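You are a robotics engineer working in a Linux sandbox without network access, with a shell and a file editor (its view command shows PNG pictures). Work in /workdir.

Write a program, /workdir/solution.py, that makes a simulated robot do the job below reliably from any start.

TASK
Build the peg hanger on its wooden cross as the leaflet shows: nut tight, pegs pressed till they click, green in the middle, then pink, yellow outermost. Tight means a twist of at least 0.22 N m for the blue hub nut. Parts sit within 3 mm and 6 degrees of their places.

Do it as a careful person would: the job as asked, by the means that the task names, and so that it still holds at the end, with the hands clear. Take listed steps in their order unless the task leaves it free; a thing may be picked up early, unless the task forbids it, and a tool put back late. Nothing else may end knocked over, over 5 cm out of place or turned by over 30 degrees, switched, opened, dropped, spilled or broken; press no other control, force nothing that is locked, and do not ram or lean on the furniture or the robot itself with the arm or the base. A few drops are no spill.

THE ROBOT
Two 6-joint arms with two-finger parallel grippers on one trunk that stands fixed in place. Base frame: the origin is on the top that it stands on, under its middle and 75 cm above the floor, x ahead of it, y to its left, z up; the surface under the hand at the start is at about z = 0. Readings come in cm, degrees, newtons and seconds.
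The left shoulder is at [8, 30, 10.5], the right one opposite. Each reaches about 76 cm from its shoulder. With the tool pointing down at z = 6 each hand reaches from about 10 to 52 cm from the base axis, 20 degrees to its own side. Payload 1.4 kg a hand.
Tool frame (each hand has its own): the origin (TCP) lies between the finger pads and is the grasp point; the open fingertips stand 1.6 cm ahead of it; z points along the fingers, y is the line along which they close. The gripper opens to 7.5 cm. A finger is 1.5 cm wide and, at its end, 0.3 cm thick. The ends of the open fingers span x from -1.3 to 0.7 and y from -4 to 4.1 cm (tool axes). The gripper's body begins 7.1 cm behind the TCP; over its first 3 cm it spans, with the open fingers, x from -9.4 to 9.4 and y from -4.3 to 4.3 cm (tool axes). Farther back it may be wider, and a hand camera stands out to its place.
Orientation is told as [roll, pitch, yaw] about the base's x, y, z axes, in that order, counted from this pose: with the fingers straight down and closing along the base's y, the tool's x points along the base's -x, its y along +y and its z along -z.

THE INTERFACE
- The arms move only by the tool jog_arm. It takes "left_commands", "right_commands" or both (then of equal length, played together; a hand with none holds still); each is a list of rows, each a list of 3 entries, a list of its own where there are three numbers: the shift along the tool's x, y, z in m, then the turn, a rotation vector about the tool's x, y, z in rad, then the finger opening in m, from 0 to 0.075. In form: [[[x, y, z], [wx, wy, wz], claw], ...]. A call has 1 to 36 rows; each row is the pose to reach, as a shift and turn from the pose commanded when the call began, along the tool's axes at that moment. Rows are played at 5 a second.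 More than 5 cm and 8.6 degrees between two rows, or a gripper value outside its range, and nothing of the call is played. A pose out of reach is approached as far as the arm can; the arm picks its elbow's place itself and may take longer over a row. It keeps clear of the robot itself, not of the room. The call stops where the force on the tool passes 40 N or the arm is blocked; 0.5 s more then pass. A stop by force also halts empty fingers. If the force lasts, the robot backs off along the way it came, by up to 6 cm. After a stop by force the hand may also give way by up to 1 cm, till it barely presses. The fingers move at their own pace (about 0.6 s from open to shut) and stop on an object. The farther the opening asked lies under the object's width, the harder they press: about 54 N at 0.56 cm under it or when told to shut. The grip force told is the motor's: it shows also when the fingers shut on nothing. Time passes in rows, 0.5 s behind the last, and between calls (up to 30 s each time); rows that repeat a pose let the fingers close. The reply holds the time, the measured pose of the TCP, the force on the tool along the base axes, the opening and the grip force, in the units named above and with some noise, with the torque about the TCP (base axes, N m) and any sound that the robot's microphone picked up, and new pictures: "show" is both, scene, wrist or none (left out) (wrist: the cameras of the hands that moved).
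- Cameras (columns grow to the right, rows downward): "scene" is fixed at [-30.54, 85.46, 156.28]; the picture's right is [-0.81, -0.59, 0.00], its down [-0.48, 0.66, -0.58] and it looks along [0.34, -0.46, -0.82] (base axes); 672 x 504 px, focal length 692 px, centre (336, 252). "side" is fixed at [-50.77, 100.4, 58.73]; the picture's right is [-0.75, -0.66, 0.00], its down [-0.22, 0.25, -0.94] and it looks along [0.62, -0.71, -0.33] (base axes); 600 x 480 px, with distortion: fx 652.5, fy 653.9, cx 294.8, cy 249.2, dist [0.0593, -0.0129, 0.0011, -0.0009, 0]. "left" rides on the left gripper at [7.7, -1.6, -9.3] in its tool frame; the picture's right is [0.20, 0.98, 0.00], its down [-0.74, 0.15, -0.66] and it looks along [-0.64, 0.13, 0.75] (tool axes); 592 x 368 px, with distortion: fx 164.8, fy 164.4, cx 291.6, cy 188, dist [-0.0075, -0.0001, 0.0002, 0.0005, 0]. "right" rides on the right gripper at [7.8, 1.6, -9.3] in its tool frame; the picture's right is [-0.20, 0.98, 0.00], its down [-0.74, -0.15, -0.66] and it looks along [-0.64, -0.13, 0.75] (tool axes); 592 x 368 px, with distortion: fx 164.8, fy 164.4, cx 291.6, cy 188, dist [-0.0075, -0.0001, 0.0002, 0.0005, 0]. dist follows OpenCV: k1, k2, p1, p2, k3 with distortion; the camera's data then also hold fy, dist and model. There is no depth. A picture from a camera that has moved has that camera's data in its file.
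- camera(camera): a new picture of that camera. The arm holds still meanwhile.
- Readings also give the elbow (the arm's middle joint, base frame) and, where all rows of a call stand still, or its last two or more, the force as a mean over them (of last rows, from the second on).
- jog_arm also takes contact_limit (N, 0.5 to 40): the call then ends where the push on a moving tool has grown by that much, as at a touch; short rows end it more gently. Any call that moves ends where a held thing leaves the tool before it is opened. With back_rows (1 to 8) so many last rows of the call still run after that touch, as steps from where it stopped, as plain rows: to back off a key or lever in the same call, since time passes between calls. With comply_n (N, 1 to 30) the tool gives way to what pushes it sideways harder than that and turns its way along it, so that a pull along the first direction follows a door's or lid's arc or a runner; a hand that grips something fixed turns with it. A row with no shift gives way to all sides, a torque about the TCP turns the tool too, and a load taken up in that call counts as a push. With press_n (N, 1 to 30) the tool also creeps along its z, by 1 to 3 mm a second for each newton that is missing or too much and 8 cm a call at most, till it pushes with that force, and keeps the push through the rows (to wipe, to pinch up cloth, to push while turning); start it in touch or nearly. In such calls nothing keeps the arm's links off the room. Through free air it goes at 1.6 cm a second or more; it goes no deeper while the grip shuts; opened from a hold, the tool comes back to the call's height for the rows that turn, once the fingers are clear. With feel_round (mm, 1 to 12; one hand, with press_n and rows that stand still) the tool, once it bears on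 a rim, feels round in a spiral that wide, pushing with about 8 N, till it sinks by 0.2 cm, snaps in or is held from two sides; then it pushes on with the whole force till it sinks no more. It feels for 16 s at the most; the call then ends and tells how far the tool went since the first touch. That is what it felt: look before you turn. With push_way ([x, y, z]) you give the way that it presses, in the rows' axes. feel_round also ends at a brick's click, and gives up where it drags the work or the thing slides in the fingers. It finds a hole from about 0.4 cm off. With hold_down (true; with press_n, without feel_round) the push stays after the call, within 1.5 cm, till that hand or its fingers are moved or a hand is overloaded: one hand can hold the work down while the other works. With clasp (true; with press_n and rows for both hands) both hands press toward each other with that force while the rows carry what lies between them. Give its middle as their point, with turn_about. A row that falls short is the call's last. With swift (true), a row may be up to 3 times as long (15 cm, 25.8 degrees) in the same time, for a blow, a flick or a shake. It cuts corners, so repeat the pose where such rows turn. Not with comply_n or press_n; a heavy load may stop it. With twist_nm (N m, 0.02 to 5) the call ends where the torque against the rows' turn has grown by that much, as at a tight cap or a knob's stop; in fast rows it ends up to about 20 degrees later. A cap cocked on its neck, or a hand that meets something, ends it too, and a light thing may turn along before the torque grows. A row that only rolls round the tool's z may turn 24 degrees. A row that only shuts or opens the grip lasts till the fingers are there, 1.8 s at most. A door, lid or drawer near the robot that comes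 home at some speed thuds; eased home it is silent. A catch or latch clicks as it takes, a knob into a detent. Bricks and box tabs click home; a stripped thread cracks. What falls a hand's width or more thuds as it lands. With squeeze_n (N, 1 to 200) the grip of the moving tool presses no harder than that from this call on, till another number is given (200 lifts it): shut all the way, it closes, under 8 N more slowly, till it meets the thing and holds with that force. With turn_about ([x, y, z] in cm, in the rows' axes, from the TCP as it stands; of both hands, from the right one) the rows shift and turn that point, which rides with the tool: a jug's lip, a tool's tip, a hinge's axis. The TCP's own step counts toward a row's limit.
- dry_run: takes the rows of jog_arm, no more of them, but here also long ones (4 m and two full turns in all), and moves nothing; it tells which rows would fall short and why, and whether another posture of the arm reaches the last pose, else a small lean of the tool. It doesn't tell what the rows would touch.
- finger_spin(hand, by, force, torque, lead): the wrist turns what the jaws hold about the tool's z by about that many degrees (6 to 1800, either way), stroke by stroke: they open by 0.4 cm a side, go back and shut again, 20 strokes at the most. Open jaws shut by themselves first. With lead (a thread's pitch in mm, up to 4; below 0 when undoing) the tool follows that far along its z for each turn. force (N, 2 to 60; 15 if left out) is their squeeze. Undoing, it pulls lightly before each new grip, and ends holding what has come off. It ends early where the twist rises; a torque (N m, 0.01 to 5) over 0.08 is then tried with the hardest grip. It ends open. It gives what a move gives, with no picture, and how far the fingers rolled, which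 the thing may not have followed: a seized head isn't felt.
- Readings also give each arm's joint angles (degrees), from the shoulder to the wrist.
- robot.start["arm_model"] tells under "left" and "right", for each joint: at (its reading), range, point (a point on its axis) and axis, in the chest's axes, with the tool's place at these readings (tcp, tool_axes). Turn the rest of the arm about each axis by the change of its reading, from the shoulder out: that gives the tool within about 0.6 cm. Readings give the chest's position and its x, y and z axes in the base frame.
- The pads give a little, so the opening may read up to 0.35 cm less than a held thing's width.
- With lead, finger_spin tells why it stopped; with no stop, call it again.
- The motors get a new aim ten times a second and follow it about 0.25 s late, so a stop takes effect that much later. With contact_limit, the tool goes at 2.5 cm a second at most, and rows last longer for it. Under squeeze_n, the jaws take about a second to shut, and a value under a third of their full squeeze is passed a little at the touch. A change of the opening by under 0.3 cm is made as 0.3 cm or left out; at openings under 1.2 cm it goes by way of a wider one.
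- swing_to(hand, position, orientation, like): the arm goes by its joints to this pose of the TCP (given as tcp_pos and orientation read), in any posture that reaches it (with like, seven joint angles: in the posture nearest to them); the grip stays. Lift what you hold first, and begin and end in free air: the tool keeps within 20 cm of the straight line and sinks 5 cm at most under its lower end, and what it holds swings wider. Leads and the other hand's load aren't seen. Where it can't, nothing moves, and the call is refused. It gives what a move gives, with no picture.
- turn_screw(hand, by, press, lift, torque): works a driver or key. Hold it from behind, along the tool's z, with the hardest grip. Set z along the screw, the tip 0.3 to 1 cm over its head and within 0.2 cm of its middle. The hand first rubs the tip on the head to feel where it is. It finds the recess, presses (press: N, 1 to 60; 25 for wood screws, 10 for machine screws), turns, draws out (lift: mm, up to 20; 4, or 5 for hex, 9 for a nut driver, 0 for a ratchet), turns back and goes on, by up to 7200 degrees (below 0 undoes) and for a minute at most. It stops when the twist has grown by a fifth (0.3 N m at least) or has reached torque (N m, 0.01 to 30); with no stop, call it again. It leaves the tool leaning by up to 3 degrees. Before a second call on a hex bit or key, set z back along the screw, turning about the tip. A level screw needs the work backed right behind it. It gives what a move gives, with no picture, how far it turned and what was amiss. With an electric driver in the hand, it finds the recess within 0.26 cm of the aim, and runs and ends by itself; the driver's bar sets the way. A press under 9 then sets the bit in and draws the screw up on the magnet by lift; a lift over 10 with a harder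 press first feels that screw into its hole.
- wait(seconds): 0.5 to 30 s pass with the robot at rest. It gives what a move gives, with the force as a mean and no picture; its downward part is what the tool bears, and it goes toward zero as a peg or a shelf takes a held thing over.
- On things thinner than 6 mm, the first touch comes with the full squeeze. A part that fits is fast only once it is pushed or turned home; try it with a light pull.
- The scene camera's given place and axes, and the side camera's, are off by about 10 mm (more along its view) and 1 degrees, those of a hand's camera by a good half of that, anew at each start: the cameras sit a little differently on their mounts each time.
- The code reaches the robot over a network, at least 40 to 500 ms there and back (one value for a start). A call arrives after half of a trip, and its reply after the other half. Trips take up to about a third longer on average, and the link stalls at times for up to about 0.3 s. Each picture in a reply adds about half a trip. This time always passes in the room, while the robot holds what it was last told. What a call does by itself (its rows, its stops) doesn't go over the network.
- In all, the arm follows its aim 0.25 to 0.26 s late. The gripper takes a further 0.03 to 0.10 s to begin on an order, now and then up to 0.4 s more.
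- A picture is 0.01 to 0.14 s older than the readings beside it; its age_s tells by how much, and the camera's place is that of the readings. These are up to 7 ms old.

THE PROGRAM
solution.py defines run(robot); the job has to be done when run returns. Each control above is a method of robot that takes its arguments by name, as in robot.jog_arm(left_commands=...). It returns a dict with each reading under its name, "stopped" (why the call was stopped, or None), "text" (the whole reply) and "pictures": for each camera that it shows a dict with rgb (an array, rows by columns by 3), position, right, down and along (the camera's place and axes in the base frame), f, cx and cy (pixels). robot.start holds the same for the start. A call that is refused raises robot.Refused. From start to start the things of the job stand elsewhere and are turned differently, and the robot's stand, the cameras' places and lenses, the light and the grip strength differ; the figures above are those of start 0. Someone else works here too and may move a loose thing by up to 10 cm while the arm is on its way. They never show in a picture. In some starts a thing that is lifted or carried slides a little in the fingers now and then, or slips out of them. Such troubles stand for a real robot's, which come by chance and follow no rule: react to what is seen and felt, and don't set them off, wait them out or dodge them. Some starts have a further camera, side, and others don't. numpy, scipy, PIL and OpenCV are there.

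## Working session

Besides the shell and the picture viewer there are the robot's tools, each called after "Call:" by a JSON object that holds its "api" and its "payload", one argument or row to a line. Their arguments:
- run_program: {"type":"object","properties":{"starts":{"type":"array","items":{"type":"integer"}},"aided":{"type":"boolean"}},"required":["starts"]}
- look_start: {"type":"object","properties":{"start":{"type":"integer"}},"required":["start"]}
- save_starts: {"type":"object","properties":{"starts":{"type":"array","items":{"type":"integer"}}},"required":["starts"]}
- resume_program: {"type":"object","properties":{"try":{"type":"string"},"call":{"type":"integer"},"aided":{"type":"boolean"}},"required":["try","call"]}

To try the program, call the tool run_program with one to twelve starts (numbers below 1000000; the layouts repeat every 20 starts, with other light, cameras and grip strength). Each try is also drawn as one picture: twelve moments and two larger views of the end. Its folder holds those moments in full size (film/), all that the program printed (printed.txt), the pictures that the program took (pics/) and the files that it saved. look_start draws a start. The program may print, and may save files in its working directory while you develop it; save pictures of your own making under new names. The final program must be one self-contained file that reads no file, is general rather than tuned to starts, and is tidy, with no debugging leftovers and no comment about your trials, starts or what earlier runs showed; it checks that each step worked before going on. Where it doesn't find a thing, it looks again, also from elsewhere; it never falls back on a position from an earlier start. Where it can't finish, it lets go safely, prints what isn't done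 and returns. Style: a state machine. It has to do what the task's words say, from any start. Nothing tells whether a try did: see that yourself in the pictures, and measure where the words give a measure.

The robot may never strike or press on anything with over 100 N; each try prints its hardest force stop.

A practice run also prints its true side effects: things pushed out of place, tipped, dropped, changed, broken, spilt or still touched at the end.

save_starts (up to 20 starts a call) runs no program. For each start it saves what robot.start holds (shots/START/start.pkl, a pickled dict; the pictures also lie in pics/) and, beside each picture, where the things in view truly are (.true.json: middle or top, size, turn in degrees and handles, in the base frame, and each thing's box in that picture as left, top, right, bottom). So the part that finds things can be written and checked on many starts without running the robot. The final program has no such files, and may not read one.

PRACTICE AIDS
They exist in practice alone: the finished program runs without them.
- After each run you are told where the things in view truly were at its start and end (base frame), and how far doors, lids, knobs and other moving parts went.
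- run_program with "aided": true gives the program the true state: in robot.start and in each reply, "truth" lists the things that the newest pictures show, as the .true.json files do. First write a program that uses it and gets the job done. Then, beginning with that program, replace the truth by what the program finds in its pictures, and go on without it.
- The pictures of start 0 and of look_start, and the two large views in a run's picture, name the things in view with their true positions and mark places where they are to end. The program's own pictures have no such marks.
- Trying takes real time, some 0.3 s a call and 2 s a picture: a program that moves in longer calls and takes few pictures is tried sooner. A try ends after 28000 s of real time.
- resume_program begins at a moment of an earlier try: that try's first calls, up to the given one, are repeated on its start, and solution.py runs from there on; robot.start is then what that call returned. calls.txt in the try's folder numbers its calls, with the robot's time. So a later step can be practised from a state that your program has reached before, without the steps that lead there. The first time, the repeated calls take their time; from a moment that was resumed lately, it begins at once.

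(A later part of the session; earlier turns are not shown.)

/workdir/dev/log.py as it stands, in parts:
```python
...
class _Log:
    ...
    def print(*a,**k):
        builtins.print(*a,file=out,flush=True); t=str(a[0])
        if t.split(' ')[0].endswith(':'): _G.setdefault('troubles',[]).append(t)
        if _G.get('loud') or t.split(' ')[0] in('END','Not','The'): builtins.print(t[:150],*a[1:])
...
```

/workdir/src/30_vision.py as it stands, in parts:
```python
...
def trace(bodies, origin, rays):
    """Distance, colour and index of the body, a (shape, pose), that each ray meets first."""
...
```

View /workdir/v/a.png

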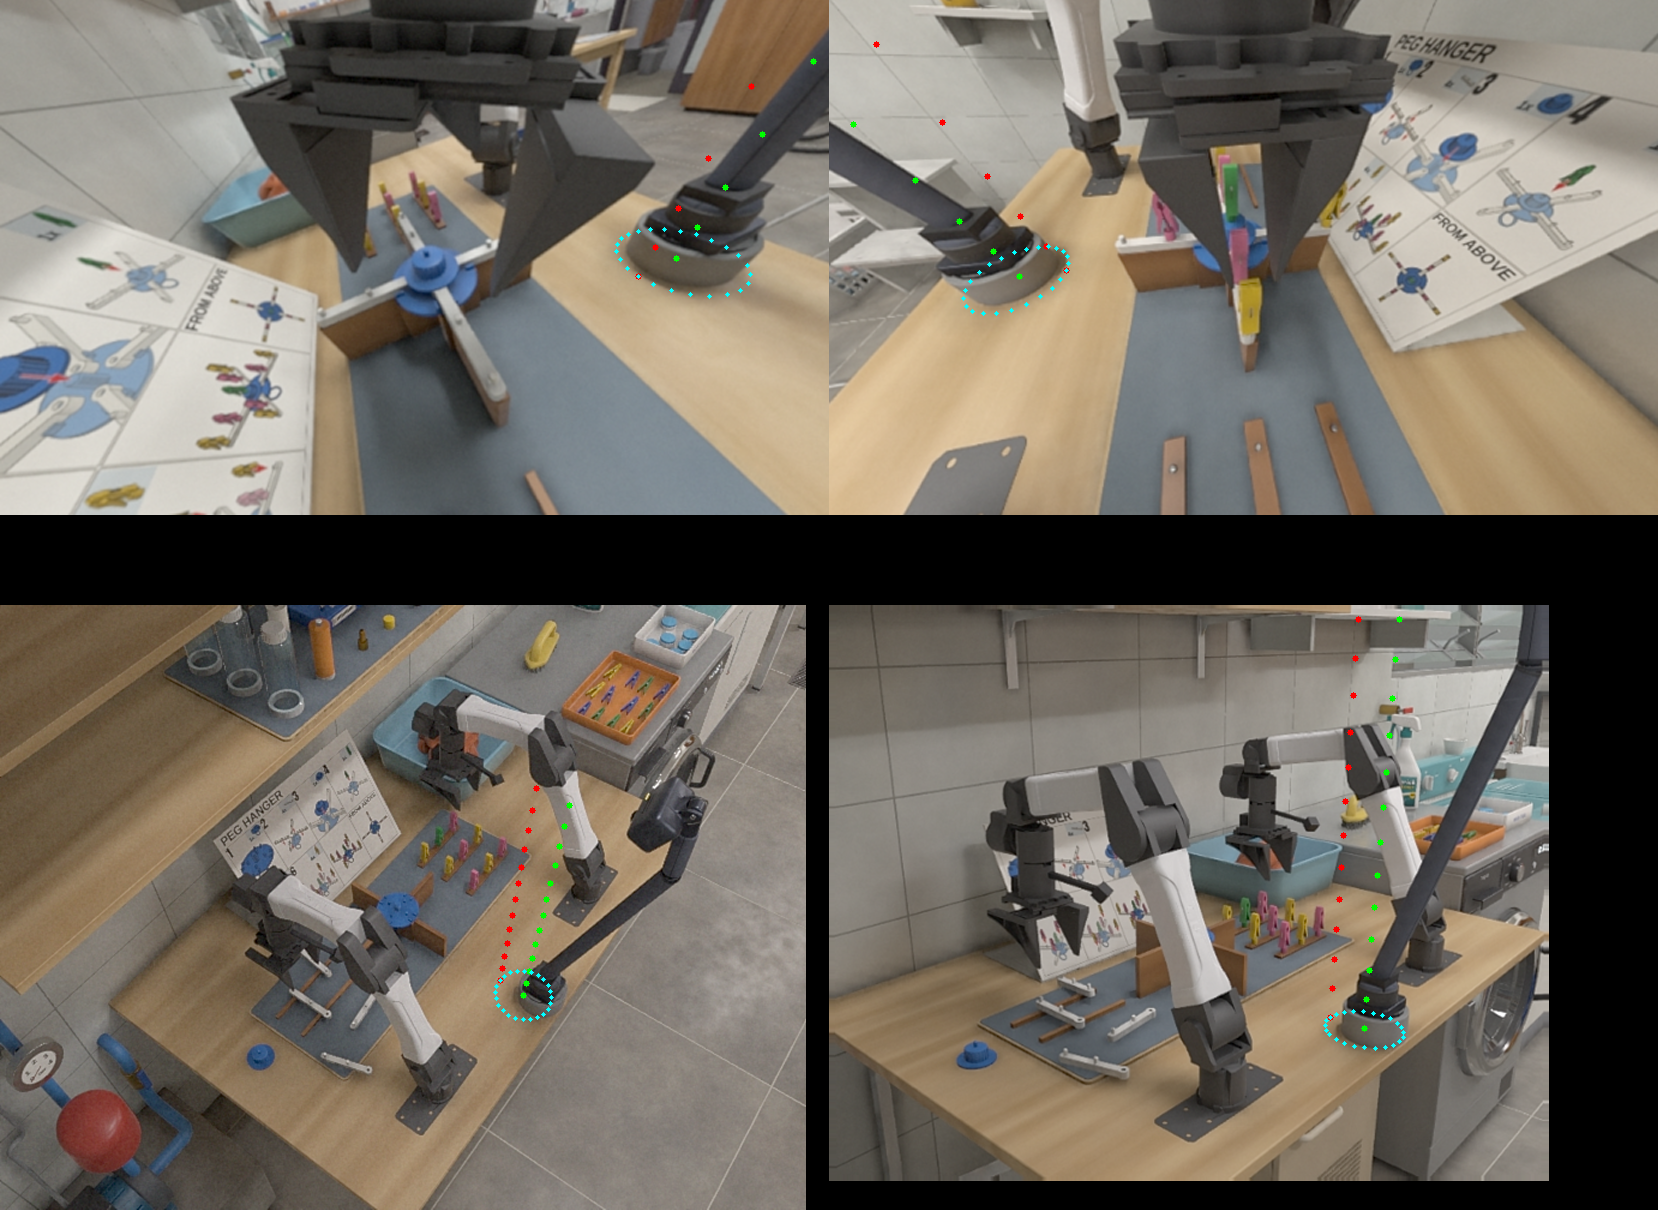

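```bash
cd /workdir; export OMP_NUM_THREADS=1; cat > dev/q.py <<'E'
"""q.py TRY STARTS...: one line per part"""
import sys,re,glob
t=int(sys.argv[1])
for k in sys.argv[2:] or sorted(d.split('start')[1] for d in glob.glob('/workdir/runs/%03d_start*'%t)):
    print('==',k); cur=None; out=[]
    for l in open('/workdir/runs/%03d_start%s/trace.txt'%(t,k)):
        l=l.rstrip(); w=l.split()
        if not w: continue
        if w[0]=='FETCH': out.append('%s %s %s %s c%s lean %s:'%(w[1],w[4][0],w[5],'D' if 'DETOUR' in l else '',w[8],re.search(r'lean (\S+)',l)[1]))
        elif w[0].endswith(':') or w[0] in('Not','END'): out.append('  !! '+l[:130])
        elif w[0] in('SURVEY','TIGHTEN','SET_DOWN'): out[-1:]=[(out[-1] if out else '')+' '+w[0][:4]]
        elif not out: pass
        elif w[0]=='sight':
            m=re.search(r'off \[(.*?)\]',l); e=[float(x) for x in m[1].split()] if m else [0,0,0]; out[-1]+=' %.2f'%(e[0]**2+e[1]**2)**.5+('(z%+.1f)'%e[2] if abs(e[2])>.17 else '')
        elif w[0]=='PRESS': out[-1]+=' P'
        elif w[0]=='CARRY': out[-1]+=' C'
        elif w[0]=='push': out[-1]+='.'
        elif w[0]=='grip': out[-1]+=' g'
        elif w[0]=='gauge': out[-1]+=' GAUGE'
        elif w[0]=='!': out[-1]+=' '+('snap' if 'snap' in l else 'OOR' if 'OUT OF' in l else 'tq' if 'torque grew' in l else '<'+l[6:110]+'>')
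        elif w[0]=='look' and 'False' in l: out[-1]+=' ?'+w[2][0]
    print('\n'.join(o[:330] for o in out))
E
python dev/q.py 11 0 13 9; python dev/q.py 11 6 | head -18
```

```text
== 0
 SURV
n=11 l white  c1.3 lean 12/12: C 0.09 0.06 P.. 0.02
n=30 l white  c0.9 lean 1/8: C 0.05 0.09 0.05 0.05 P.. 0.06
n=54 l white  c4.3 lean 12/12: C 0.08 0.05 0.04 0.03 P.. 0.03
n=75 l white  c1.8 lean 8/8: C 0.08 0.06 P.. 0.05 SURV OOR OOR
n=99 l blue  c1.2 lean 8/8: C 0.08 0.04 P.. 0.05 tq TIGH SURV OOR OOR
n=216 r green  c2.2 lean 24/24: C 0.07 0.09 P.. 0.02. snap..
n=239 l pink  c1.9 lean 20/20: C 0.11 0.02 P.. 0.06. snap..
n=260 r pink  c2.4 lean 27/28: C 0.16 0.04 P.. 0.05. snap..
n=283 r pink  c1.7 lean 12/12: C 0.08 0.13 0.07 P.. 0.12 snap..
n=303 r pink  c2.0 lean 17/16: C 0.13 0.13 0.09 P.. 0.12. snap..
n=325 r yellow  c3.2 lean 37/36: C g 0.11 0.04 0.07 0.05 P.. 0.06. snap..
n=349 l yellow  c2.5 lean 32/32: C 0.33 g 0.10 C 0.12 0.14(z+0.2) P.. 0.03. snap..
n=374 r yellow  c1.4 lean 7/8: C 0.07 0.05 0.03 P.. 0.03. snap..
n=398 r yellow  c3.0 lean 7/8: C 0.13 0.15 0.10 P.. 0.10 snap.. SURV
  !! END t=987 calls=430 cpu=185 rss=277 setbacks=0.0 {}
== 13
 SURV
n=11 l white  c0.7 lean 1/0: C 0.03 0.01 P.. 0.10
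n=30 l white  c0.5 lean 1/0: C g 0.04 0.07 0.02 0.07 P.. 0.04
n=53 l white  c0.8 lean 5/0: C g 0.14 0.07 0.06 P.. 0.06
n=73 l white  c0.8 lean 9/4: C 0.06 0.11 0.02 P.. 0.09 SURV OOR
n=101 l blue  c0.9 lean 2/8: C g 0.04 0.05 0.05 P.. 0.02 tq TIGH SURV
n=212 l green  c2.2 lean 24/24: C 0.16 0.05 P.. 0.03 snap..
n=234 l pink  c1.5 lean 16/16: C 0.04 0.03 0.04 0.06 P.. 0.09. snap..
n=258 l pink  c0.9 lean 1/0: C ?r 0.06 ?r 0.07 P.. ?r 0.11 snap.. ?r
n=280 r pink  c2.9 lean 25/24: C g 0.25 g 0.07 C 0.14 0.05 0.03 P snap..
n=305 l pink  c1.7 lean 19/20: C ?r 0.13 ?r 0.18 ?r 0.19 P.. ?r 0.22 snap.. ?r
n=326 l yellow  c1.7 lean 16/16: C g 0.05 0.09 P.. 0.06. snap..
n=348 l yellow  c1.4 lean 8/8: C ?r 0.07 ?r 0.02 ?r 0.07 P.. ?r 0.05. snap.. ?r
n=372 r yellow  c1.9 lean 20/20: C g 0.27 0.21 0.17 P.. 0.12 snap..
n=393 l yellow  c2.1 lean 25/24: C ?r 0.05 ?r 0.10 ?r 0.15 ?r 0.06 P snap.. ?r SURV OOR
  !! END t=1087 calls=420 cpu=175 rss=273 setbacks=0.0 {}
== 9
 SURV
n=12 l white  c0.4 lean 0/0: C 0.02 0.03 P.. 0.06
n=31 l white  c1.6 lean 17/12: C g 0.08 0.04 P.. 0.15 C 0.02 0.13 0.09 0.08 P.. 0.14(z+0.2) C 0.03 0.05 P.. 0.10 C 0.04 0.08 P.. 0.16
n=82 l white  c0.8 lean 13/0: C g 0.07 0.07 0.09 0.06 0.07 P.. 0.21
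n=106 l white  c6.7 lean 24/24:
  !! FETCH: the fingers do not get down to the white arm SURV
n=119 l white  c10.0 lean 24/24: C 0.04 0.03 0.02 0.05 0.08 P.. 0.06 SURV
n=149 l blue  c1.4 lean 8/12:
  !! FETCH: the blue nut is no longer where it was SURV
n=161 l blue  c3.0 lean 31/36: C g 0.04 0.05 P.. 0.06 tq TIGH SURV OOR
n=271 l green  c1.5 lean 12/12: ?l
  !! FETCH: the green peg is no longer where it was SURV OOR OOR OOR OOR ?l
  !! SURVEY: jog_arm was refused: row 1 steps farther than a row can; nothing moved SURV
n=288 r green  c2.6 lean 32/32: C 0.05 g 0.04 C 0.06 g 0.20 g 0.21 C g 0.17 g 0.11 0.09 0.06 P.. 0.03 snap..
n=322 l pink  c1.1 lean 8/8: C ?r 0.15 ?r 0.15 P.. ?r 0.16. snap.. ?r
n=344 l pink  c1.7 lean 20/20: C 0.11 0.18 P.. 0.17 snap..
n=366 r pink  c1.9 lean 20/20: C 0.07 0.13 0.13 P snap..
n=384 l pink  c2.3 lean 28/28: C 0.02 0.06 P.. 0.01. snap..
n=406 l yellow  c1.2 lean 8/8: C 0.12 0.08 0.07 0.08 0.02 P snap..
n=428 l yellow  c1.3 lean 5/4:
  !! FETCH: the yellow peg is not between the fingers SURV
n=443 l yellow  c1.8 lean 16/16: C ?r g 0.18 ?r 0.09 ?r 0.15 P.. ?r 0.14 snap.. ?r
n=466 r yellow  c1.6 lean 12/12: C 0.08 0.05 P.. 0.07 snap..
  !! CHOOSE: no yellow peg lies where a hand can take it SURV
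  !! CHOOSE: no yellow peg lies where a hand can take it SURV
  !! CHOOSE: no yellow peg lies where a hand can take it
  !! Not done: a yellow peg is not on
  !! END t=1169 calls=498 cpu=246 rss=271 setbacks=8.9 {'FETCH: the fingers do not get down to the white arm': 1, 'FETCH: the blue nut 
== 6
 SURV ?r
n=11 l white  c1.8 lean 16/16: C 0.01 0.01 P.. 0.04
n=30 r white  c1.6 lean 12/12: C 0.07 0.02 0.09 P.. 0.07
n=52 l white  c2.6 lean 20/20: C 0.09 0.05 0.05 P.. 0.03
n=72 l white D c37.3 lean 24/20:
n=75 l white D c5.0 lean 21/4: SET_
n=88 l white  c1.4 lean 0/0: C 0.09 0.06 0.07 P.. 0.04 SURV OOR OOR
n=116 l blue  c1.6 lean 9/8: C 0.06 0.08 0.07 P.. 0.07 tq TIGH SURV
n=224 r green  c1.5 lean 12/12: C 0.13 0.04 P.. 0.08 snap..
n=245 r pink  c1.4 lean 11/12: C 0.07 0.04 0.05 0.07 0.04 P.. 0.08. snap..
n=270 r pink  c1.4 lean 12/12: C 0.01 0.09 0.09 0.11 0.08 P.. 0.04 C 0.08 0.12 0.09 P.. 0.02. snap..
n=305 r pink  c0.9 lean 0/0: C 0.04 0.05 P.. 0.04. snap..
n=328 r pink  c1.9 lean 4/4: C 0.04 0.05 P.. 0.04. snap..
n=349 r yellow  c1.6 lean 16/16: C ?l 0.19 ?l 0.11 ?l 0.13 P.. ?l 0.14 snap.. ?l
n=370 r yellow  c1.7 lean 16/16: C 0.04 0.15 0.09 0.17 g 0.03 P snap..
n=390 r yellow  c0.8 lean 0/0: C ?l 0.04 ?l 0.08 P.. ?l 0.03. snap.. ?l
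n=412 r yellow D c3.2 lean 4/4: SET_
```

```bash
cd /workdir && ls && wc -l src/*.py && cat src/00_head.py src/10_geom.py src/15_models.py
```

```text
dev
pics
runs
shots
solution.py
src
src_old
start0
up.py
v
    15 src/00_head.py
   191 src/10_geom.py
    71 src/15_models.py
   122 src/20_kin.py
   143 src/25_kinds.py
   203 src/30_vision.py
   190 src/35_find.py
   317 src/40_hand.py
   142 src/45_cell.py
   104 src/50_plan.py
   442 src/60_build.py
  1940 total
"""Builds the peg hanger on its wooden cross.

Both hand cameras locate themselves by the board in every picture; the parts are found by
their colours and measured by their outlines. One hand works while the other one watches.
"""
import contextlib
import enum
import functools
import itertools
from dataclasses import dataclass

import cv2
import numpy as np
from scipy import ndimage, optimize
from scipy.spatial.transform import Rotation
# ---------------------------------------------------------------------------
# Poses (4 x 4 matrices, centimetres)
# ---------------------------------------------------------------------------
EX, EY, EZ = np.eye(3)
TOOL_DOWN = np.diag([-1.0, 1.0, -1.0])


def unit(v):
    return v / np.linalg.norm(v, axis=-1, keepdims=True)


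def batches(rows, size):
    return (rows[k:k + size] for k in range(0, len(rows), size))


def rot(axis, degrees):
    return Rotation.from_rotvec(unit(np.asarray(axis, float)) * np.radians(degrees)).as_matrix()


def pose(position=(0, 0, 0), turn=None):
    out = np.eye(4)
    out[:3, 3] = position
    if turn is not None:
        out[:3, :3] = turn
    return out


def inverse(a):
    return pose(-a[:3, :3].T @ a[:3, 3], a[:3, :3].T)


def apply(a, points):
    return np.asarray(points, float) @ a[:3, :3].T + a[:3, 3]


def from_twist(x):
    return pose(x[:3], Rotation.from_rotvec(x[3:]).as_matrix())


def to_twist(a):
    return np.r_[a[:3, 3], Rotation.from_matrix(a[:3, :3]).as_rotvec()]


def turned(a, point, axis, degrees):
    """A pose turned about an axis through a point, both in the outer frame."""
    return pose(point, rot(axis, degrees)) @ pose(-np.asarray(point, float)) @ a


def shifted(a, shift):
    """One pose, or a stack of them, moved along the outer frame's axes."""
    return pose(shift) @ a


def gap(a, b):
    """Distance (cm) and angle (degrees) between two poses."""
    x = to_twist(inverse(a) @ b)
    return np.linalg.norm(x[:3]), np.degrees(np.linalg.norm(x[3:]))


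def angle(u, v):
    return np.degrees(np.arccos(np.clip(unit(u) @ unit(v), -1, 1)))


def heading(v):
    return np.degrees(np.arctan2(v[1], v[0]))


def wrap(degrees):
    return (degrees + 180) % 360 - 180


def spread(cm, degrees):
    """Information matrix of a pose that is known this well along and about its own axes."""
    return np.diag(1 / np.r_[np.ones(3) * cm, np.ones(3) * np.radians(degrees)] ** 2)


# ---------------------------------------------------------------------------
# Shapes: unions of convex solids
# ---------------------------------------------------------------------------
TABLE, MAT, WOOD, BLUE, WHITE, PINK, YELLOW, GREEN, DARK, OTHER = range(10)


def loft(lower, upper, colour, traced=True):
    """Convex solid between two polygons; only traced solids lend their outline to a fit."""
    return np.asarray(lower, float), np.asarray(upper, float), colour, traced


def prism(outline, z0, z1, colour, traced=True):
    outline = np.asarray(outline, float)
    one = np.ones((len(outline), 1))
    return loft(np.hstack([outline, z0 * one]), np.hstack([outline, z1 * one]), colour, traced)


def box(x0, x1, y0, y1, z0, z1, colour, traced=True):
    return prism([(x0, y0), (x1, y0), (x1, y1), (x0, y1)], z0, z1, colour, traced)


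def arc(x, y, radius, start=0, sweep=360, n=12):
    a = np.radians(start + np.linspace(0, sweep, n, endpoint=sweep < 360))
    return np.c_[x + radius * np.cos(a), y + radius * np.sin(a)]


def rounded(x0, x1, y0, y1, r):
    return np.vstack([arc(x1 - r, y1 - r, r, 0, 90, 4), arc(x0 + r, y1 - r, r, 90, 90, 4),
                      arc(x0 + r, y0 + r, r, 180, 90, 4), arc(x1 - r, y0 + r, r, 270, 90, 4)])


def cylinder(radius, z0, z1, colour, x=0, n=12, traced=True):
    return prism(arc(x, 0, radius, n=n), z0, z1, colour, traced)


def moved(solid, a):
    return (apply(a, solid[0]), apply(a, solid[1])) + solid[2:]


class Shape:
    """Convex solids as planes (for rays) and as points along their edges."""

    def __init__(self, solids, spacing=0.2):
        corners, normals, offsets, first, edges = [], [], [], [], []
        for index, (lower, upper, _, traced) in enumerate(solids):
            n, v, f = len(lower), len(corners), len(normals)
            middle = (lower.mean(0) + upper.mean(0)) / 2
            faces = np.concatenate([[lower[[0, n // 3, 2 * n // 3]], upper[[0, n // 3, 2 * n // 3]]],
                                    np.stack([lower, np.roll(lower, -1, 0), upper], 1)])
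            outward = unit(np.cross(faces[:, 1] - faces[:, 0], faces[:, 2] - faces[:, 0]))
            outward *= np.sign((outward * (faces[:, 0] - middle)).sum(1))[:, None]
            normals += list(outward)
            offsets += list((outward * faces[:, 0]).sum(1))
            corners += list(lower) + list(upper)
            first.append(f)
            for k in range(n if traced else 0):
                j, side = (k + 1) % n, f + 2 + k
                edges += [(v + k, v + j, f, side, index), (v + n + k, v + n + j, f + 1, side, index),
                          (v + j, v + n + j, side, f + 2 + j, index)]
        self.corners, self.normals, self.offsets = np.array(corners), np.array(normals), np.array(offsets)
        self.first = np.array(first)
        self.colours = np.array([s[2] for s in solids])
        self.middle = (self.corners.min(0) + self.corners.max(0)) / 2
        self.radius = np.linalg.norm(self.corners - self.middle, axis=1).max()
        edges = np.array(edges, int).reshape(-1, 5)
        span = self.corners[edges[:, 1]] - self.corners[edges[:, 0]]
        counts = np.maximum(1, np.round(np.linalg.norm(span, axis=1) / spacing)).astype(int)
        self.edges = np.repeat(edges, counts, axis=0)
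        self.share = np.concatenate([(np.arange(c) + 0.5) / c for c in counts] or [np.zeros(0)])
        span = np.repeat(span, counts, axis=0)
        self.points = self.corners[self.edges[:, 0]] + self.share[:, None] * span
        self.tangents = unit(span)

    def cast(self, origin, rays):
        """Distance along each unit ray to the first solid (inf for a miss), and that solid."""
        distance, solid = np.full(len(rays), np.inf), np.zeros(len(rays), int)
        to_middle = self.middle - origin
        along = rays @ to_middle
        near = np.flatnonzero(to_middle @ to_middle - np.maximum(along, 0) ** 2 < self.radius ** 2)
        for some in batches(near, 3000):
            slope = (rays[some] @ self.normals.T).astype(np.float32)
            slope[slope == 0] = 1e-9
            t = (self.offsets - self.normals @ origin).astype(np.float32) / slope
            enter = np.maximum.reduceat(np.where(slope < 0, t, -np.inf), self.first, axis=1)
            leave = np.minimum.reduceat(np.where(slope > 0, t, np.inf), self.first, axis=1)
            enter[(enter >= leave) | (enter <= 0)] = np.inf
            distance[some], solid[some] = enter.min(1), enter.argmin(1)
        return distance, solid


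def block(x0, x1, y0, y1, z0, z1, place=np.eye(4), corner=0):
    """A box to keep clear of: pose, half sizes and the radius of its upright corners."""
    middle = (x0 + x1) / 2, (y0 + y1) / 2, (z0 + z1) / 2
    return place @ pose(middle), (x1 - middle[0], y1 - middle[1], z1 - middle[2], corner)


def drum(radius, z0, z1, x=0):
    return block(x - radius, x + radius, -radius, radius, z0, z1, corner=radius)


class Obstacles:
    def __init__(self, blocks):
        back = np.array([inverse(place) for place, _ in blocks], np.float32)
        sizes = np.array([size for _, size in blocks], np.float32).T
        self.axes, self.shifts = back[:, :3, :3].transpose(1, 2, 0), back[:, :3, 3].T[:, None]
        self.corners = sizes[3]
        self.cores = (sizes[:3] - np.outer((1, 1, 0), self.corners)).astype(np.float32)[:, None]

    def distance(self, points):
        """Distance of each point from the nearest block; 0 inside one."""
        flat, out = points.reshape(-1, 3).astype(np.float32), []
        for some in batches(flat, 1000):
            x, y, z = np.maximum(np.abs(some @ self.axes + self.shifts) - self.cores, 0)
            out.append((np.maximum(np.sqrt(x * x + y * y) - self.corners, 0) ** 2 + z * z).min(1))
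        return np.sqrt(np.concatenate(out)).reshape(points.shape[:-1])
# ---------------------------------------------------------------------------
# The kit and its surroundings. The board's frame is the program's world:
# origin on the table under the hub, x toward the leaflet, z up.
# ---------------------------------------------------------------------------
MAT_TOP, HUB_TOP, BOLT_TOP, PIN_RADIUS, STUD = 0.8, 8.3, 10.6, 2.4, 0.9
BAR_WIDTH, BAR_TOP, ARM_STUDS = 1.2, 1.1, {PINK: 4.4, YELLOW: 9.4}
NUT_WIDTH, FLANGE_WIDTH, NUT_TOP, PITCH = 3.4, 5.8, 2.1, 0.2
PEG_THICKNESS, PEG_HEAD_WIDTH = 1.3, 1.55
QUARTERS = [pose(turn=rot(EZ, 90 * k)) for k in range(4)]
ON_EDGE = pose(turn=rot(EX, 90))

RACKS = [(x - 0.87, x + 0.87, -32.97, -17.03, MAT_TOP, 1.38) for x in (-7.5, -0.5, 6.5)]
RAILS = [(x - 0.36, x + 0.36, 16.04, 33.47, MAT_TOP, 1.7) for x in (0, 7)]
FIN, POST = (4.7, 12.77, -0.47, 0.47, MAT_TOP, 8.27), (3.2, 4.67, -1.16, 1.16, MAT_TOP, 7.8)
LUGS = [(3.5, 4.4, y, y + 0.3, HUB_TOP, 8.9) for y in (-1.05, 0.75)]
BOARD = Shape([prism(rounded(-13.09, 13.09, -35.6, 35.6, 1.0), 0.76, 0.77, MAT)]
              + [moved(box(*size, WOOD), q) for q in QUARTERS for size in (FIN, POST)]
              + [box(*size, WOOD) for size in RACKS + RAILS], 0.3)
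ROOM = Shape([box(-28, 38, -58, 48, -1, 0, TABLE, False), box(8, 38, -68.5, -37.2, 0, 11, OTHER, False),
              loft([(17, -24.7, 0), (36, -24.7, 0), (36, 17.7, 0), (17, 17.7, 0)],
                   [(34, -24.7, 29), (36, -24.7, 29), (36, 17.7, 29), (34, 17.7, 29)], OTHER, False)])
GROUND = [block(-60, 60, -90, 90, -5, 0), block(-13.5, 13.5, -36, 36, -1, MAT_TOP)]
FURNITURE = ([block(38, 60, -90, 90, 0, 90), block(8, 38, -68.5, -37.2, 0, 11), drum(4.7, 0, HUB_TOP),
              block(0, 15, -24.7, 17.7, 0, 33.6, pose((17, 0, 0), rot(EY, 30.4)))]
             + [block(*size, q) for q in QUARTERS for size in [FIN] + LUGS]
             + [block(*size) for size in RACKS + RAILS])

# An arm's frame lies under its eye, x along the bar; nut and peg stand on their origins.
HUB = Shape([cylinder(4.6, 7.93, 8.31, BLUE, n=36), cylinder(0.65, HUB_TOP, 10.58, BLUE, n=8)]
            + [moved(box(*size, BLUE, False), q) for q in QUARTERS for size in LUGS], 0.2)
ARM = Shape([cylinder(0.78, 0.04, 1.13, WHITE, n=16),
             prism(np.vstack([[(0, 0.58), (0, -0.58)], arc(9.75, 0, 0.58, -90, 180, 7)]), 0.04, 1.08, WHITE)]
            + [cylinder(0.29, 1.08, 1.97, WHITE, x, 8) for x in ARM_STUDS.values()], 0.12)
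NUT = Shape([cylinder(2.9, 0.04, 0.34, BLUE, n=28), cylinder(1.66, 0.34, 2.05, BLUE, n=20),
             cylinder(0.28, 2.05, 2.99, BLUE, n=8)], 0.15)
PEG_OUTLINES = [[(-0.34, 6.21), (-0.77, 4.82), (-0.63, 3.62), (0.63, 3.62), (0.77, 4.82), (0.34, 6.21)]] + [
    [(side * 0.63, 3.62), (side * 1.08, 1.34), (side * 0.85, 1.31), (0, 3.62)] for side in (1, -1)]
PEGS = {c: Shape([cylinder(0.6, 0.01, 1.27, c), box(-0.12, 0.12, -0.3, 0.3, 1.27, 3.3, c, False)]
                 + [moved(prism(outline, -0.63, 0.63, c), ON_EDGE) for outline in PEG_OUTLINES], 0.12)
        for c in (GREEN, PINK, YELLOW)}

# Cross-sections of a finger in the tool's frame: z, x from and to, y from and to beyond the pad.
FINGER = np.array([(1.6, -0.48, 0.7, 0, 0.2), (0.7, -1.38, 0.7, 0, 0.4), (-0.5, -2.31, 0.7, 0.02, 0.54),
                   (-3.0, -4.59, 0.75, 0.19, 1.45), (-5.0, -6.19, 0.8, 0.28, 2.27),
                   (-6.1, -7.0, 0.8, 0.35, 2.35)])
LINKS = [Shape([box(*size, OTHER, False)]) for size in (
    (-6, 6, -6, 6, -11, 4), (-4, 4, -5, 5, -4, 30), (-10, 4, -4.5, 4.5, -4, 28), (-4, 4, -4.5, 4.5, -4, 11))]


@functools.lru_cache(32)
def gripper_shape(width):
    solids = [box(-9, 0.8, -5.2, 5.2, -20, -5.9, DARK, False)]
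    for side in (1, -1):
        rings = [[(x, side * (width / 2 + y), z) for x, y in ((x0, y0), (x1, y0), (x1, y1), (x0, y1))]
                 for z, x0, x1, y0, y1 in FINGER]
        solids += [loft(rings[k], rings[k + 1], DARK, k < 4) for k in range(5)]
    return Shape(solids, 0.1)


@functools.lru_cache(32)
def gripper_balls(width):
    """Balls (x, y, z, radius in the tool's frame) that cover fingers, body and wrist."""
    balls = []
    for z in (1.5, 0.9, 0.2, -0.6, -1.5, -2.5, -3.7, -5.0):
        x0, x1, y0, y1 = (np.interp(-z, -FINGER[:, 0], FINGER[:, k]) for k in range(1, 5))
        r = (y1 - y0) / 2
        for x in np.linspace(x0 + r, x1 - r, 2 + int((x1 - x0) / (0.7 + 2 * r))):
            balls += [(x, side * (width / 2 + y0 + r), z, r) for side in (1, -1)]
    reach = max(3.4, width / 2 + 1.2)
    balls += [(x, y, -7.6, 1.9) for x in np.linspace(-7.8, -0.7, 4) for y in np.linspace(-reach, reach, 4)]
    return np.array(balls + [(-CRANK, 0, z, 3.8) for z in (-11.0, -14.0, -17.0)])
```

```bash
cd /workdir && cat src/20_kin.py src/25_kinds.py
```

```text
# ---------------------------------------------------------------------------
# Kinematics of one arm, in the frame of its shoulder's swing axis
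# ---------------------------------------------------------------------------
SHOULDER_OFFSET, UPPER_ARM, FOREARM, FOREARM_OFFSET = 2.0, 26.4, 24.5, 6.0
WRIST, HAND, CRANK = 7.39, 16.64, 4.41
JOINT_AXES = np.array([EZ, EY, EY, EY, -EX, EZ])
JOINT_SKEWS = [np.pad(np.cross(np.eye(3), axis), (0, 1)) for axis in JOINT_AXES]
JOINT_OFFSETS = np.array([(0, 0, 0), (SHOULDER_OFFSET, 0, 0), (0, 0, UPPER_ARM),
                          (-FOREARM_OFFSET, 0, FOREARM), (0, 0, WRIST), (0, 0, 0)])
JOINT_LOW = np.array([-140, -80, 14, -86, -80, -115])
JOINT_HIGH = np.array([140, 110, 160, 87, 80, 115])
JOINT_STIFFNESS = np.array([80, 80, 80, 10, 10, 10])  # N m per radian


def joints_for(tools):
    """Joint angles (degrees) of one tool pose or of a stack of them; NaN where out of reach."""
    x, z = tools[..., :3, 0], tools[..., :3, 2]
    wrist = tools[..., :3, 3] - HAND * z - CRANK * x
    swing = np.arctan2(wrist[..., 1], wrist[..., 0])
    out = np.stack([np.cos(swing), np.sin(swing), 0 * swing], -1)
    pitch = np.arctan2((z * out).sum(-1), z[..., 2]) % (2 * np.pi)
    r = np.hypot(wrist[..., 0], wrist[..., 1]) - SHOULDER_OFFSET - WRIST * np.sin(pitch)
    h = wrist[..., 2] - WRIST * np.cos(pitch)
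    fore = np.hypot(FOREARM, FOREARM_OFFSET)
    cosine = (r * r + h * h - UPPER_ARM ** 2 - fore ** 2) / (2 * UPPER_ARM * fore)
    bend = np.where(np.abs(cosine) < 1, np.arccos(np.clip(cosine, -1, 1)), np.nan)
    shoulder = np.arctan2(r, h) - np.arctan2(fore * np.sin(bend), UPPER_ARM + fore * np.cos(bend))
    elbow = bend + np.arctan2(FOREARM_OFFSET, FOREARM)
    sideways = np.arcsin(np.clip((z * np.cross(EZ, out)).sum(-1), -1, 1))
    zero = np.cos(pitch)[..., None] * out - np.sin(pitch)[..., None] * EZ
    roll = np.arctan2((x * np.cross(z, zero)).sum(-1), (x * zero).sum(-1))
    return np.degrees(np.stack([swing, shoulder, elbow, pitch - shoulder - elbow, sideways, roll], -1))


def leeway(joints):
    """Degrees that the tightest joint has left; negative where a pose is out of reach."""
    return np.nan_to_num(np.minimum(joints - JOINT_LOW, JOINT_HIGH - joints).min(-1), nan=-99)


def chain(joints):
    """Frames of the six joints and of the tool, for one set of angles or for a stack."""
    frame, frames = np.eye(4), []
    for k in range(6):
        a, skew = np.radians(joints[..., k, None, None]), JOINT_SKEWS[k]
        frame = frame @ (pose(JOINT_OFFSETS[k]) + np.sin(a) * skew + (1 - np.cos(a)) * (skew @ skew))
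        frames.append(frame)
    return frames + [frame @ pose((CRANK, 0, HAND))]


def flex(joints, point):
    """Degrees by which the joints have to be told farther, per newton, to push straight down.

    `point`, in the tool's frame, is where the push acts.
    """
    frames = chain(joints)
    at = frames[6][..., :3, :3] @ point + frames[6][..., :3, 3]
    levers = [(np.cross(EZ, at - f[..., :3, 3]) * (f[..., :3, :3] @ axis)).sum(-1) for f, axis in zip(frames, JOINT_AXES)]
    return np.degrees(np.stack(levers, -1) / 100 / JOINT_STIFFNESS)


def gravity_torques(joints):
    """About what each joint bears of the arm's own weight (N m)."""
    frames = chain(joints)
    at = np.stack([f[..., :3, 3] for f in frames], -2)
    weights = [(1, 0.12, (at[..., 1, :] + at[..., 2, :]) / 2), (2, 0.10, (at[..., 2, :] + at[..., 3, :]) / 2),
               (3, 0.085, at[..., 4, :]), (5, 0.07, at[..., 5, :] + 7 * frames[5][..., :3, 2])]
    return np.stack([sum(w * (np.cross(EZ, p - at[..., k, :]) * (frames[k][..., :3, :3] @ JOINT_AXES[k])).sum(-1)
                         for link, w, p in weights if link >= k) for k in range(6)], -1)


class Calibration:
    """Kalman filter for where the tool truly is, in the board's frame, at given joint readings.

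    Its state: six joint offsets, six joint compliances, and small poses of base and tool.
    """
    DOUBT = np.r_[[1.5, 1.5, 1.5, 2.0, 2.5, 2.0], [0.0, 0.2, 0.3, 1.0, 3.0, 0.0],
                  [3.0, 3.0, 0.2], np.radians([0.7, 0.9, 3.0]), [0.15] * 3, np.radians([0.4] * 3)]
    PLAY = np.r_[[0.07] * 3, np.radians([0.15, 0.15, 0.25])]

    def __init__(self, base, joints):
        """The readings are taken to be right within millimetres in position, but not in angle."""
        self.origin = base
        self.state, self.doubt = np.zeros(24), np.diag(self.DOUBT ** 2)
        slope = self._slope(joints)[:3]
        slope[:, 12:18] = 0
        gain = self.doubt @ slope.T @ np.linalg.inv(slope @ self.doubt @ slope.T + np.eye(3) * 0.5 ** 2)
        self.doubt = self.doubt - gain @ slope @ self.doubt

    def base(self, state=None):
        return self.origin @ from_twist((self.state if state is None else state)[12:18])

    def frames(self, joints, state=None):
        x = self.state if state is None else state
        frames = [self.base(x) @ f for f in chain(joints + x[:6] + x[6:12] * gravity_torques(joints))]
        return frames[:6] + [frames[6] @ from_twist(x[18:])]

    def tool(self, joints, state=None):
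        return self.frames(joints, state)[6]

    def joints(self, tools):
        """The joint readings at which the tool has these true poses."""
        joints = free = joints_for(inverse(self.base()) @ tools @ inverse(from_twist(self.state[18:]))) - self.state[:6]
        for _ in range(2):
            joints = free - self.state[6:12] * gravity_torques(np.nan_to_num(joints))
        return joints

    def _slope(self, joints):
        back = inverse(self.tool(joints))
        return np.array([to_twist(back @ self.tool(joints, self.state + d)) for d in np.eye(24) * 1e-4]).T * 1e4

    def info(self, joints):
        """How well the tool's pose is known at these readings, about its own axes."""
        slope = self._slope(joints)
        return np.linalg.inv(slope @ self.doubt @ slope.T + np.diag(self.PLAY ** 2))

    def learn(self, joints, seen, info):
        """Take in a fit of the tool's pose that had this filter's own forecast as its prior."""
        forecast = self.info(joints)
        gain = self.doubt @ self._slope(joints).T @ forecast
        self.state = self.state + gain @ to_twist(inverse(self.tool(joints)) @ seen)
        self.doubt = (self.doubt - gain @ (np.linalg.inv(forecast) - np.linalg.inv(info)) @ gain.T
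                      + np.diag((0.004 * self.DOUBT) ** 2))
# ---------------------------------------------------------------------------
# Kinds of parts: how they look, how they can be held, and where they belong
# ---------------------------------------------------------------------------
DEEP, SHALLOW, TIPS = (-0.4, 0, 0.4), (-0.05, 0, 1.15), (0.1, 0, 1.45)


def pinch(point, yaw, tilt, pad):
    """Tool pose, tilted about its closing axis, that has its own point `pad` at `point`."""
    return pose(point, rot(EZ, yaw) @ rot(EY, tilt) @ TOOL_DOWN) @ pose(-np.array(pad, float))


@dataclass(eq=False)
class Kind:
    """What the program knows of one kind of part. Everything is given in the part's frame."""
    name: str
    colour: int
    shape: Shape
    hull: list          # blocks that cover it
    balls: list = ()    # the same as balls, for when it is carried
    core: list = ()     # points that show its colour from every side
    rests: list = ()    # turns in which it tends to lie, the upright one first
    likes: list = ()    # moves after which it covers much the same pixels
    topples: list = ()  # (cost, turn) in which it may be let go on the mat to come upright
    pinches: list = ()  # (cost, point, turn of the closing axis from y, pad, width, good for seating)
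    yaws: list = (0,)   # turns about its z after which it is the same
    entry: float = STUD  # how far above its seat it meets the pin, bolt or stud
    force: float = 0    # with which it is pressed home (N)

    def middle(self):
        return np.mean(self.core, 0)

    def ups(self):
        """The directions that may point up when it lies at rest."""
        return np.array([rot(EZ, yaw) @ rest[2] for rest in self.rests for yaw in self.yaws])

    def grasps(self):
        """Costs, tool poses, widths and fitness for seating of all grasps with room for the fingers."""
        found, hull = [], Obstacles(self.hull)
        for cost, point, axis, pad, width, proper in self.pinches:
            tools = np.array([pose(point, axis) @ pinch((0, 0, 0), yaw, tilt, pad)
                              for yaw in (0, 180) for tilt in range(-180, 180, 4)])
            balls = gripper_balls(width + 0.2)
            centres = balls[:, :3] @ tools[:, :3, :3].transpose(0, 2, 1) + tools[:, None, :3, 3]
            tools = tools[(hull.distance(centres) > balls[:, 3] + 0.08).all(1)]
            found += [(cost, tool, width, proper) for yaw in self.yaws if yaw < 180
                      for tool in pose(turn=rot(EZ, yaw)) @ tools]
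        return [np.array(column) for column in zip(*found)]


HUB_KIND = Kind('hub', BLUE, HUB, [drum(0.7, HUB_TOP, BOLT_TOP)])
ARM_KIND = Kind(
    'white arm', WHITE, ARM,
    hull=[drum(0.8, 0, BAR_TOP), block(0, 10.35, -0.6, 0.6, 0, BAR_TOP)]
    + [drum(0.3, BAR_TOP, BAR_TOP + STUD, x) for x in ARM_STUDS.values()],
    balls=[(x, 0, 0.8, 0.9) for x in np.linspace(0, 9.7, 9)],
    core=[(x, 0, 0.55) for x in np.linspace(0.6, 10, 14)] + [(-0.55, 0, 0.55), (0, 0.5, 0.55), (0, -0.5, 0.55)],
    rests=[rot(EX, roll) for roll in (0, 90, -90, 140, -140)],
    likes=[turned(turned(pose(), (0, 0, 0.55), EX, roll), (4.75, 0, 0), EZ, yaw)
           for yaw in (0, 180) for roll in (0, 90, -90, 180)],
    topples=[(cost, rot(EX, side * roll)) for side in (1, -1)
             for cost, roll in ((0, 0), (2, 20), (3, 30), (4, 36), (30, 110), (30, 124))],
    pinches=[(abs(x - 3.4) / 2 + extra, (x, 0, 0.6), np.eye(3), pad, BAR_WIDTH, True)
             for x in (3.4, 4.6, 6.0, 7.4) for extra, pad in ((0, SHALLOW), (0.8, TIPS))]
    + [(abs(x - 6.4) / 4 + extra, (x, 0, BAR_TOP / 2), rot(EX, 90), pad, BAR_TOP, False)
       for x in (2.4, 6.4, 7.2) for extra, pad in ((1, SHALLOW), (1.8, TIPS))],
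    force=8)
NUT_KIND = Kind(
    'blue nut', BLUE, NUT,
    hull=[drum(2.9, 0, 0.35), drum(1.7, 0.35, NUT_TOP), drum(0.3, NUT_TOP, NUT_TOP + STUD)],
    balls=[(x, y, 0.3, 0.6) for x, y in arc(0, 0, 2.4)] + [(0, 0, 1.5, 1.8)],
    core=[(x, y, z) for r, z, n in ((2.6, 0.17, 14), (1.4, 1.8, 8)) for x, y in arc(0, 0, r, n=n)],
    rests=[rot(EX, tilt) for tilt in (0, 125, 146)],
    likes=[turned(pose(), (0, 0, 0.6), EX, roll) for roll in (0, 180)],
    topples=[(0, np.eye(3))] + [(tilt / 10, rot((x, y, 0), tilt)) for tilt in (25, 40, 55) for x, y in arc(0, 0, 1)],
    pinches=[(0, (0, 0, 1.25), np.eye(3), SHALLOW, NUT_WIDTH, True),
             (0.8, (0, 0, 1.45), np.eye(3), SHALLOW, NUT_WIDTH, True),
             (2, (0, 0, 0.17), np.eye(3), SHALLOW, FLANGE_WIDTH, False)],
    yaws=range(0, 360, 20), entry=0.1, force=3)
PEG_KINDS = {colour: Kind(
    name, colour, PEGS[colour],
    hull=[drum(0.6, 0, 1.3)] + [block(-x, x, -0.65, 0.65, z0, z1) for x, z0, z1 in (
        (1.08, 1.3, 2.3), (0.9, 2.3, 3), (0.77, 3, 5.4), (0.6, 5.4, 6.2))],
    balls=[(0, 0, z, 0.9) for z in np.linspace(0.7, 5.5, 6)],
    core=[(0, 0, z) for z in (0.3, 0.9, 3.3, 3.9, 5.4, 5.9)]
    + [(side * x, 0, z) for side in (1, -1) for x, z in ((0.85, 1.7), (0.55, 2.6), (0.55, 4.7))],
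    rests=[np.eye(3), rot(EX, 90), rot(EY, 95)],
    likes=[turned(pose(turn=rot(EZ, yaw)), (0, 0, 3.1), EY, flip) for yaw in (0, 45, 90, 135) for flip in (0, 180)],
    topples=[(0, np.eye(3))],
    pinches=[(abs(z - 3.8) / 2 + extra, (0, 0, z), np.eye(3), pad, PEG_THICKNESS, True)
             for z in (3.8, 4.5, 5.2, 5.7) for extra, pad in ((0, DEEP), (1.5, SHALLOW), (2.5, TIPS))]
    + [(extra, (0, 0, z), rot(EZ, 90), pad, PEG_HEAD_WIDTH, False)
       for z in (4.2, 4.8) for extra, pad in ((2, SHALLOW), (2.5, TIPS))],
    yaws=(0, 180), force=22) for colour, name in ((GREEN, 'green peg'), (PINK, 'pink peg'), (YELLOW, 'yellow peg'))}


@dataclass(eq=False)
class Part:
    kind: Kind
    place: np.ndarray


@dataclass(eq=False)
class Seat:
    """Where a part belongs, as a pose on the part that sits on the parent seat."""
    kind: Kind
    parent: 'Seat'
    local: np.ndarray
    part: Part = None
    failures: int = 0

    def place(self):
        return self.parent.part.place @ self.local


def leaflet(hub):
    """The seats in the leaflet's order: arms, nut, green peg, pink pegs, yellow pegs."""
    arms = [Seat(ARM_KIND, hub, QUARTERS[k] @ pose((PIN_RADIUS, 0, HUB_TOP))) for k in (0, 1, 3, 2)]
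    nut = Seat(NUT_KIND, hub, pose((0, 0, BOLT_TOP - NUT_KIND.entry)))
    green = Seat(PEG_KINDS[GREEN], nut, pose((0, 0, NUT_TOP), rot(EZ, 90)))
    return arms + [nut, green] + [Seat(PEG_KINDS[colour], arm, pose((ARM_STUDS[colour], 0, BAR_TOP)))
                                  for colour in (PINK, YELLOW) for arm in arms]


def nearest_alike(kind, place, known):
    """`place` with that one of the part's like yaws which is nearest to a known pose."""
    return min((place @ pose(turn=rot(EZ, yaw)) for yaw in kind.yaws), key=lambda like: gap(like, known)[1])


def sits(place, seat):
    """Whether a part at this pose is down on its seat."""
    off = inverse(seat.place()) @ nearest_alike(seat.kind, place, seat.place())
    shift, turn = gap(off, pose())
    if seat.kind is NUT_KIND:
        shift, turn = np.hypot(*off[:2, 3]) + max(off[2, 3], 0), angle(off[:3, 2], EZ)
    return shift < 0.3 and turn < 6 and (seat.kind is not ARM_KIND or angle(off[:3, 2], EZ) < 2.5)


def headroom(part, tool):
    """How far the tool has to rise for its finger tips to be above a part."""
    return apply(part.place, part.kind.shape.corners)[:, 2].max() - apply(tool, [(0.7, 0, 1.6), (-0.5, 0, 1.6)])[:, 2].min()
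```

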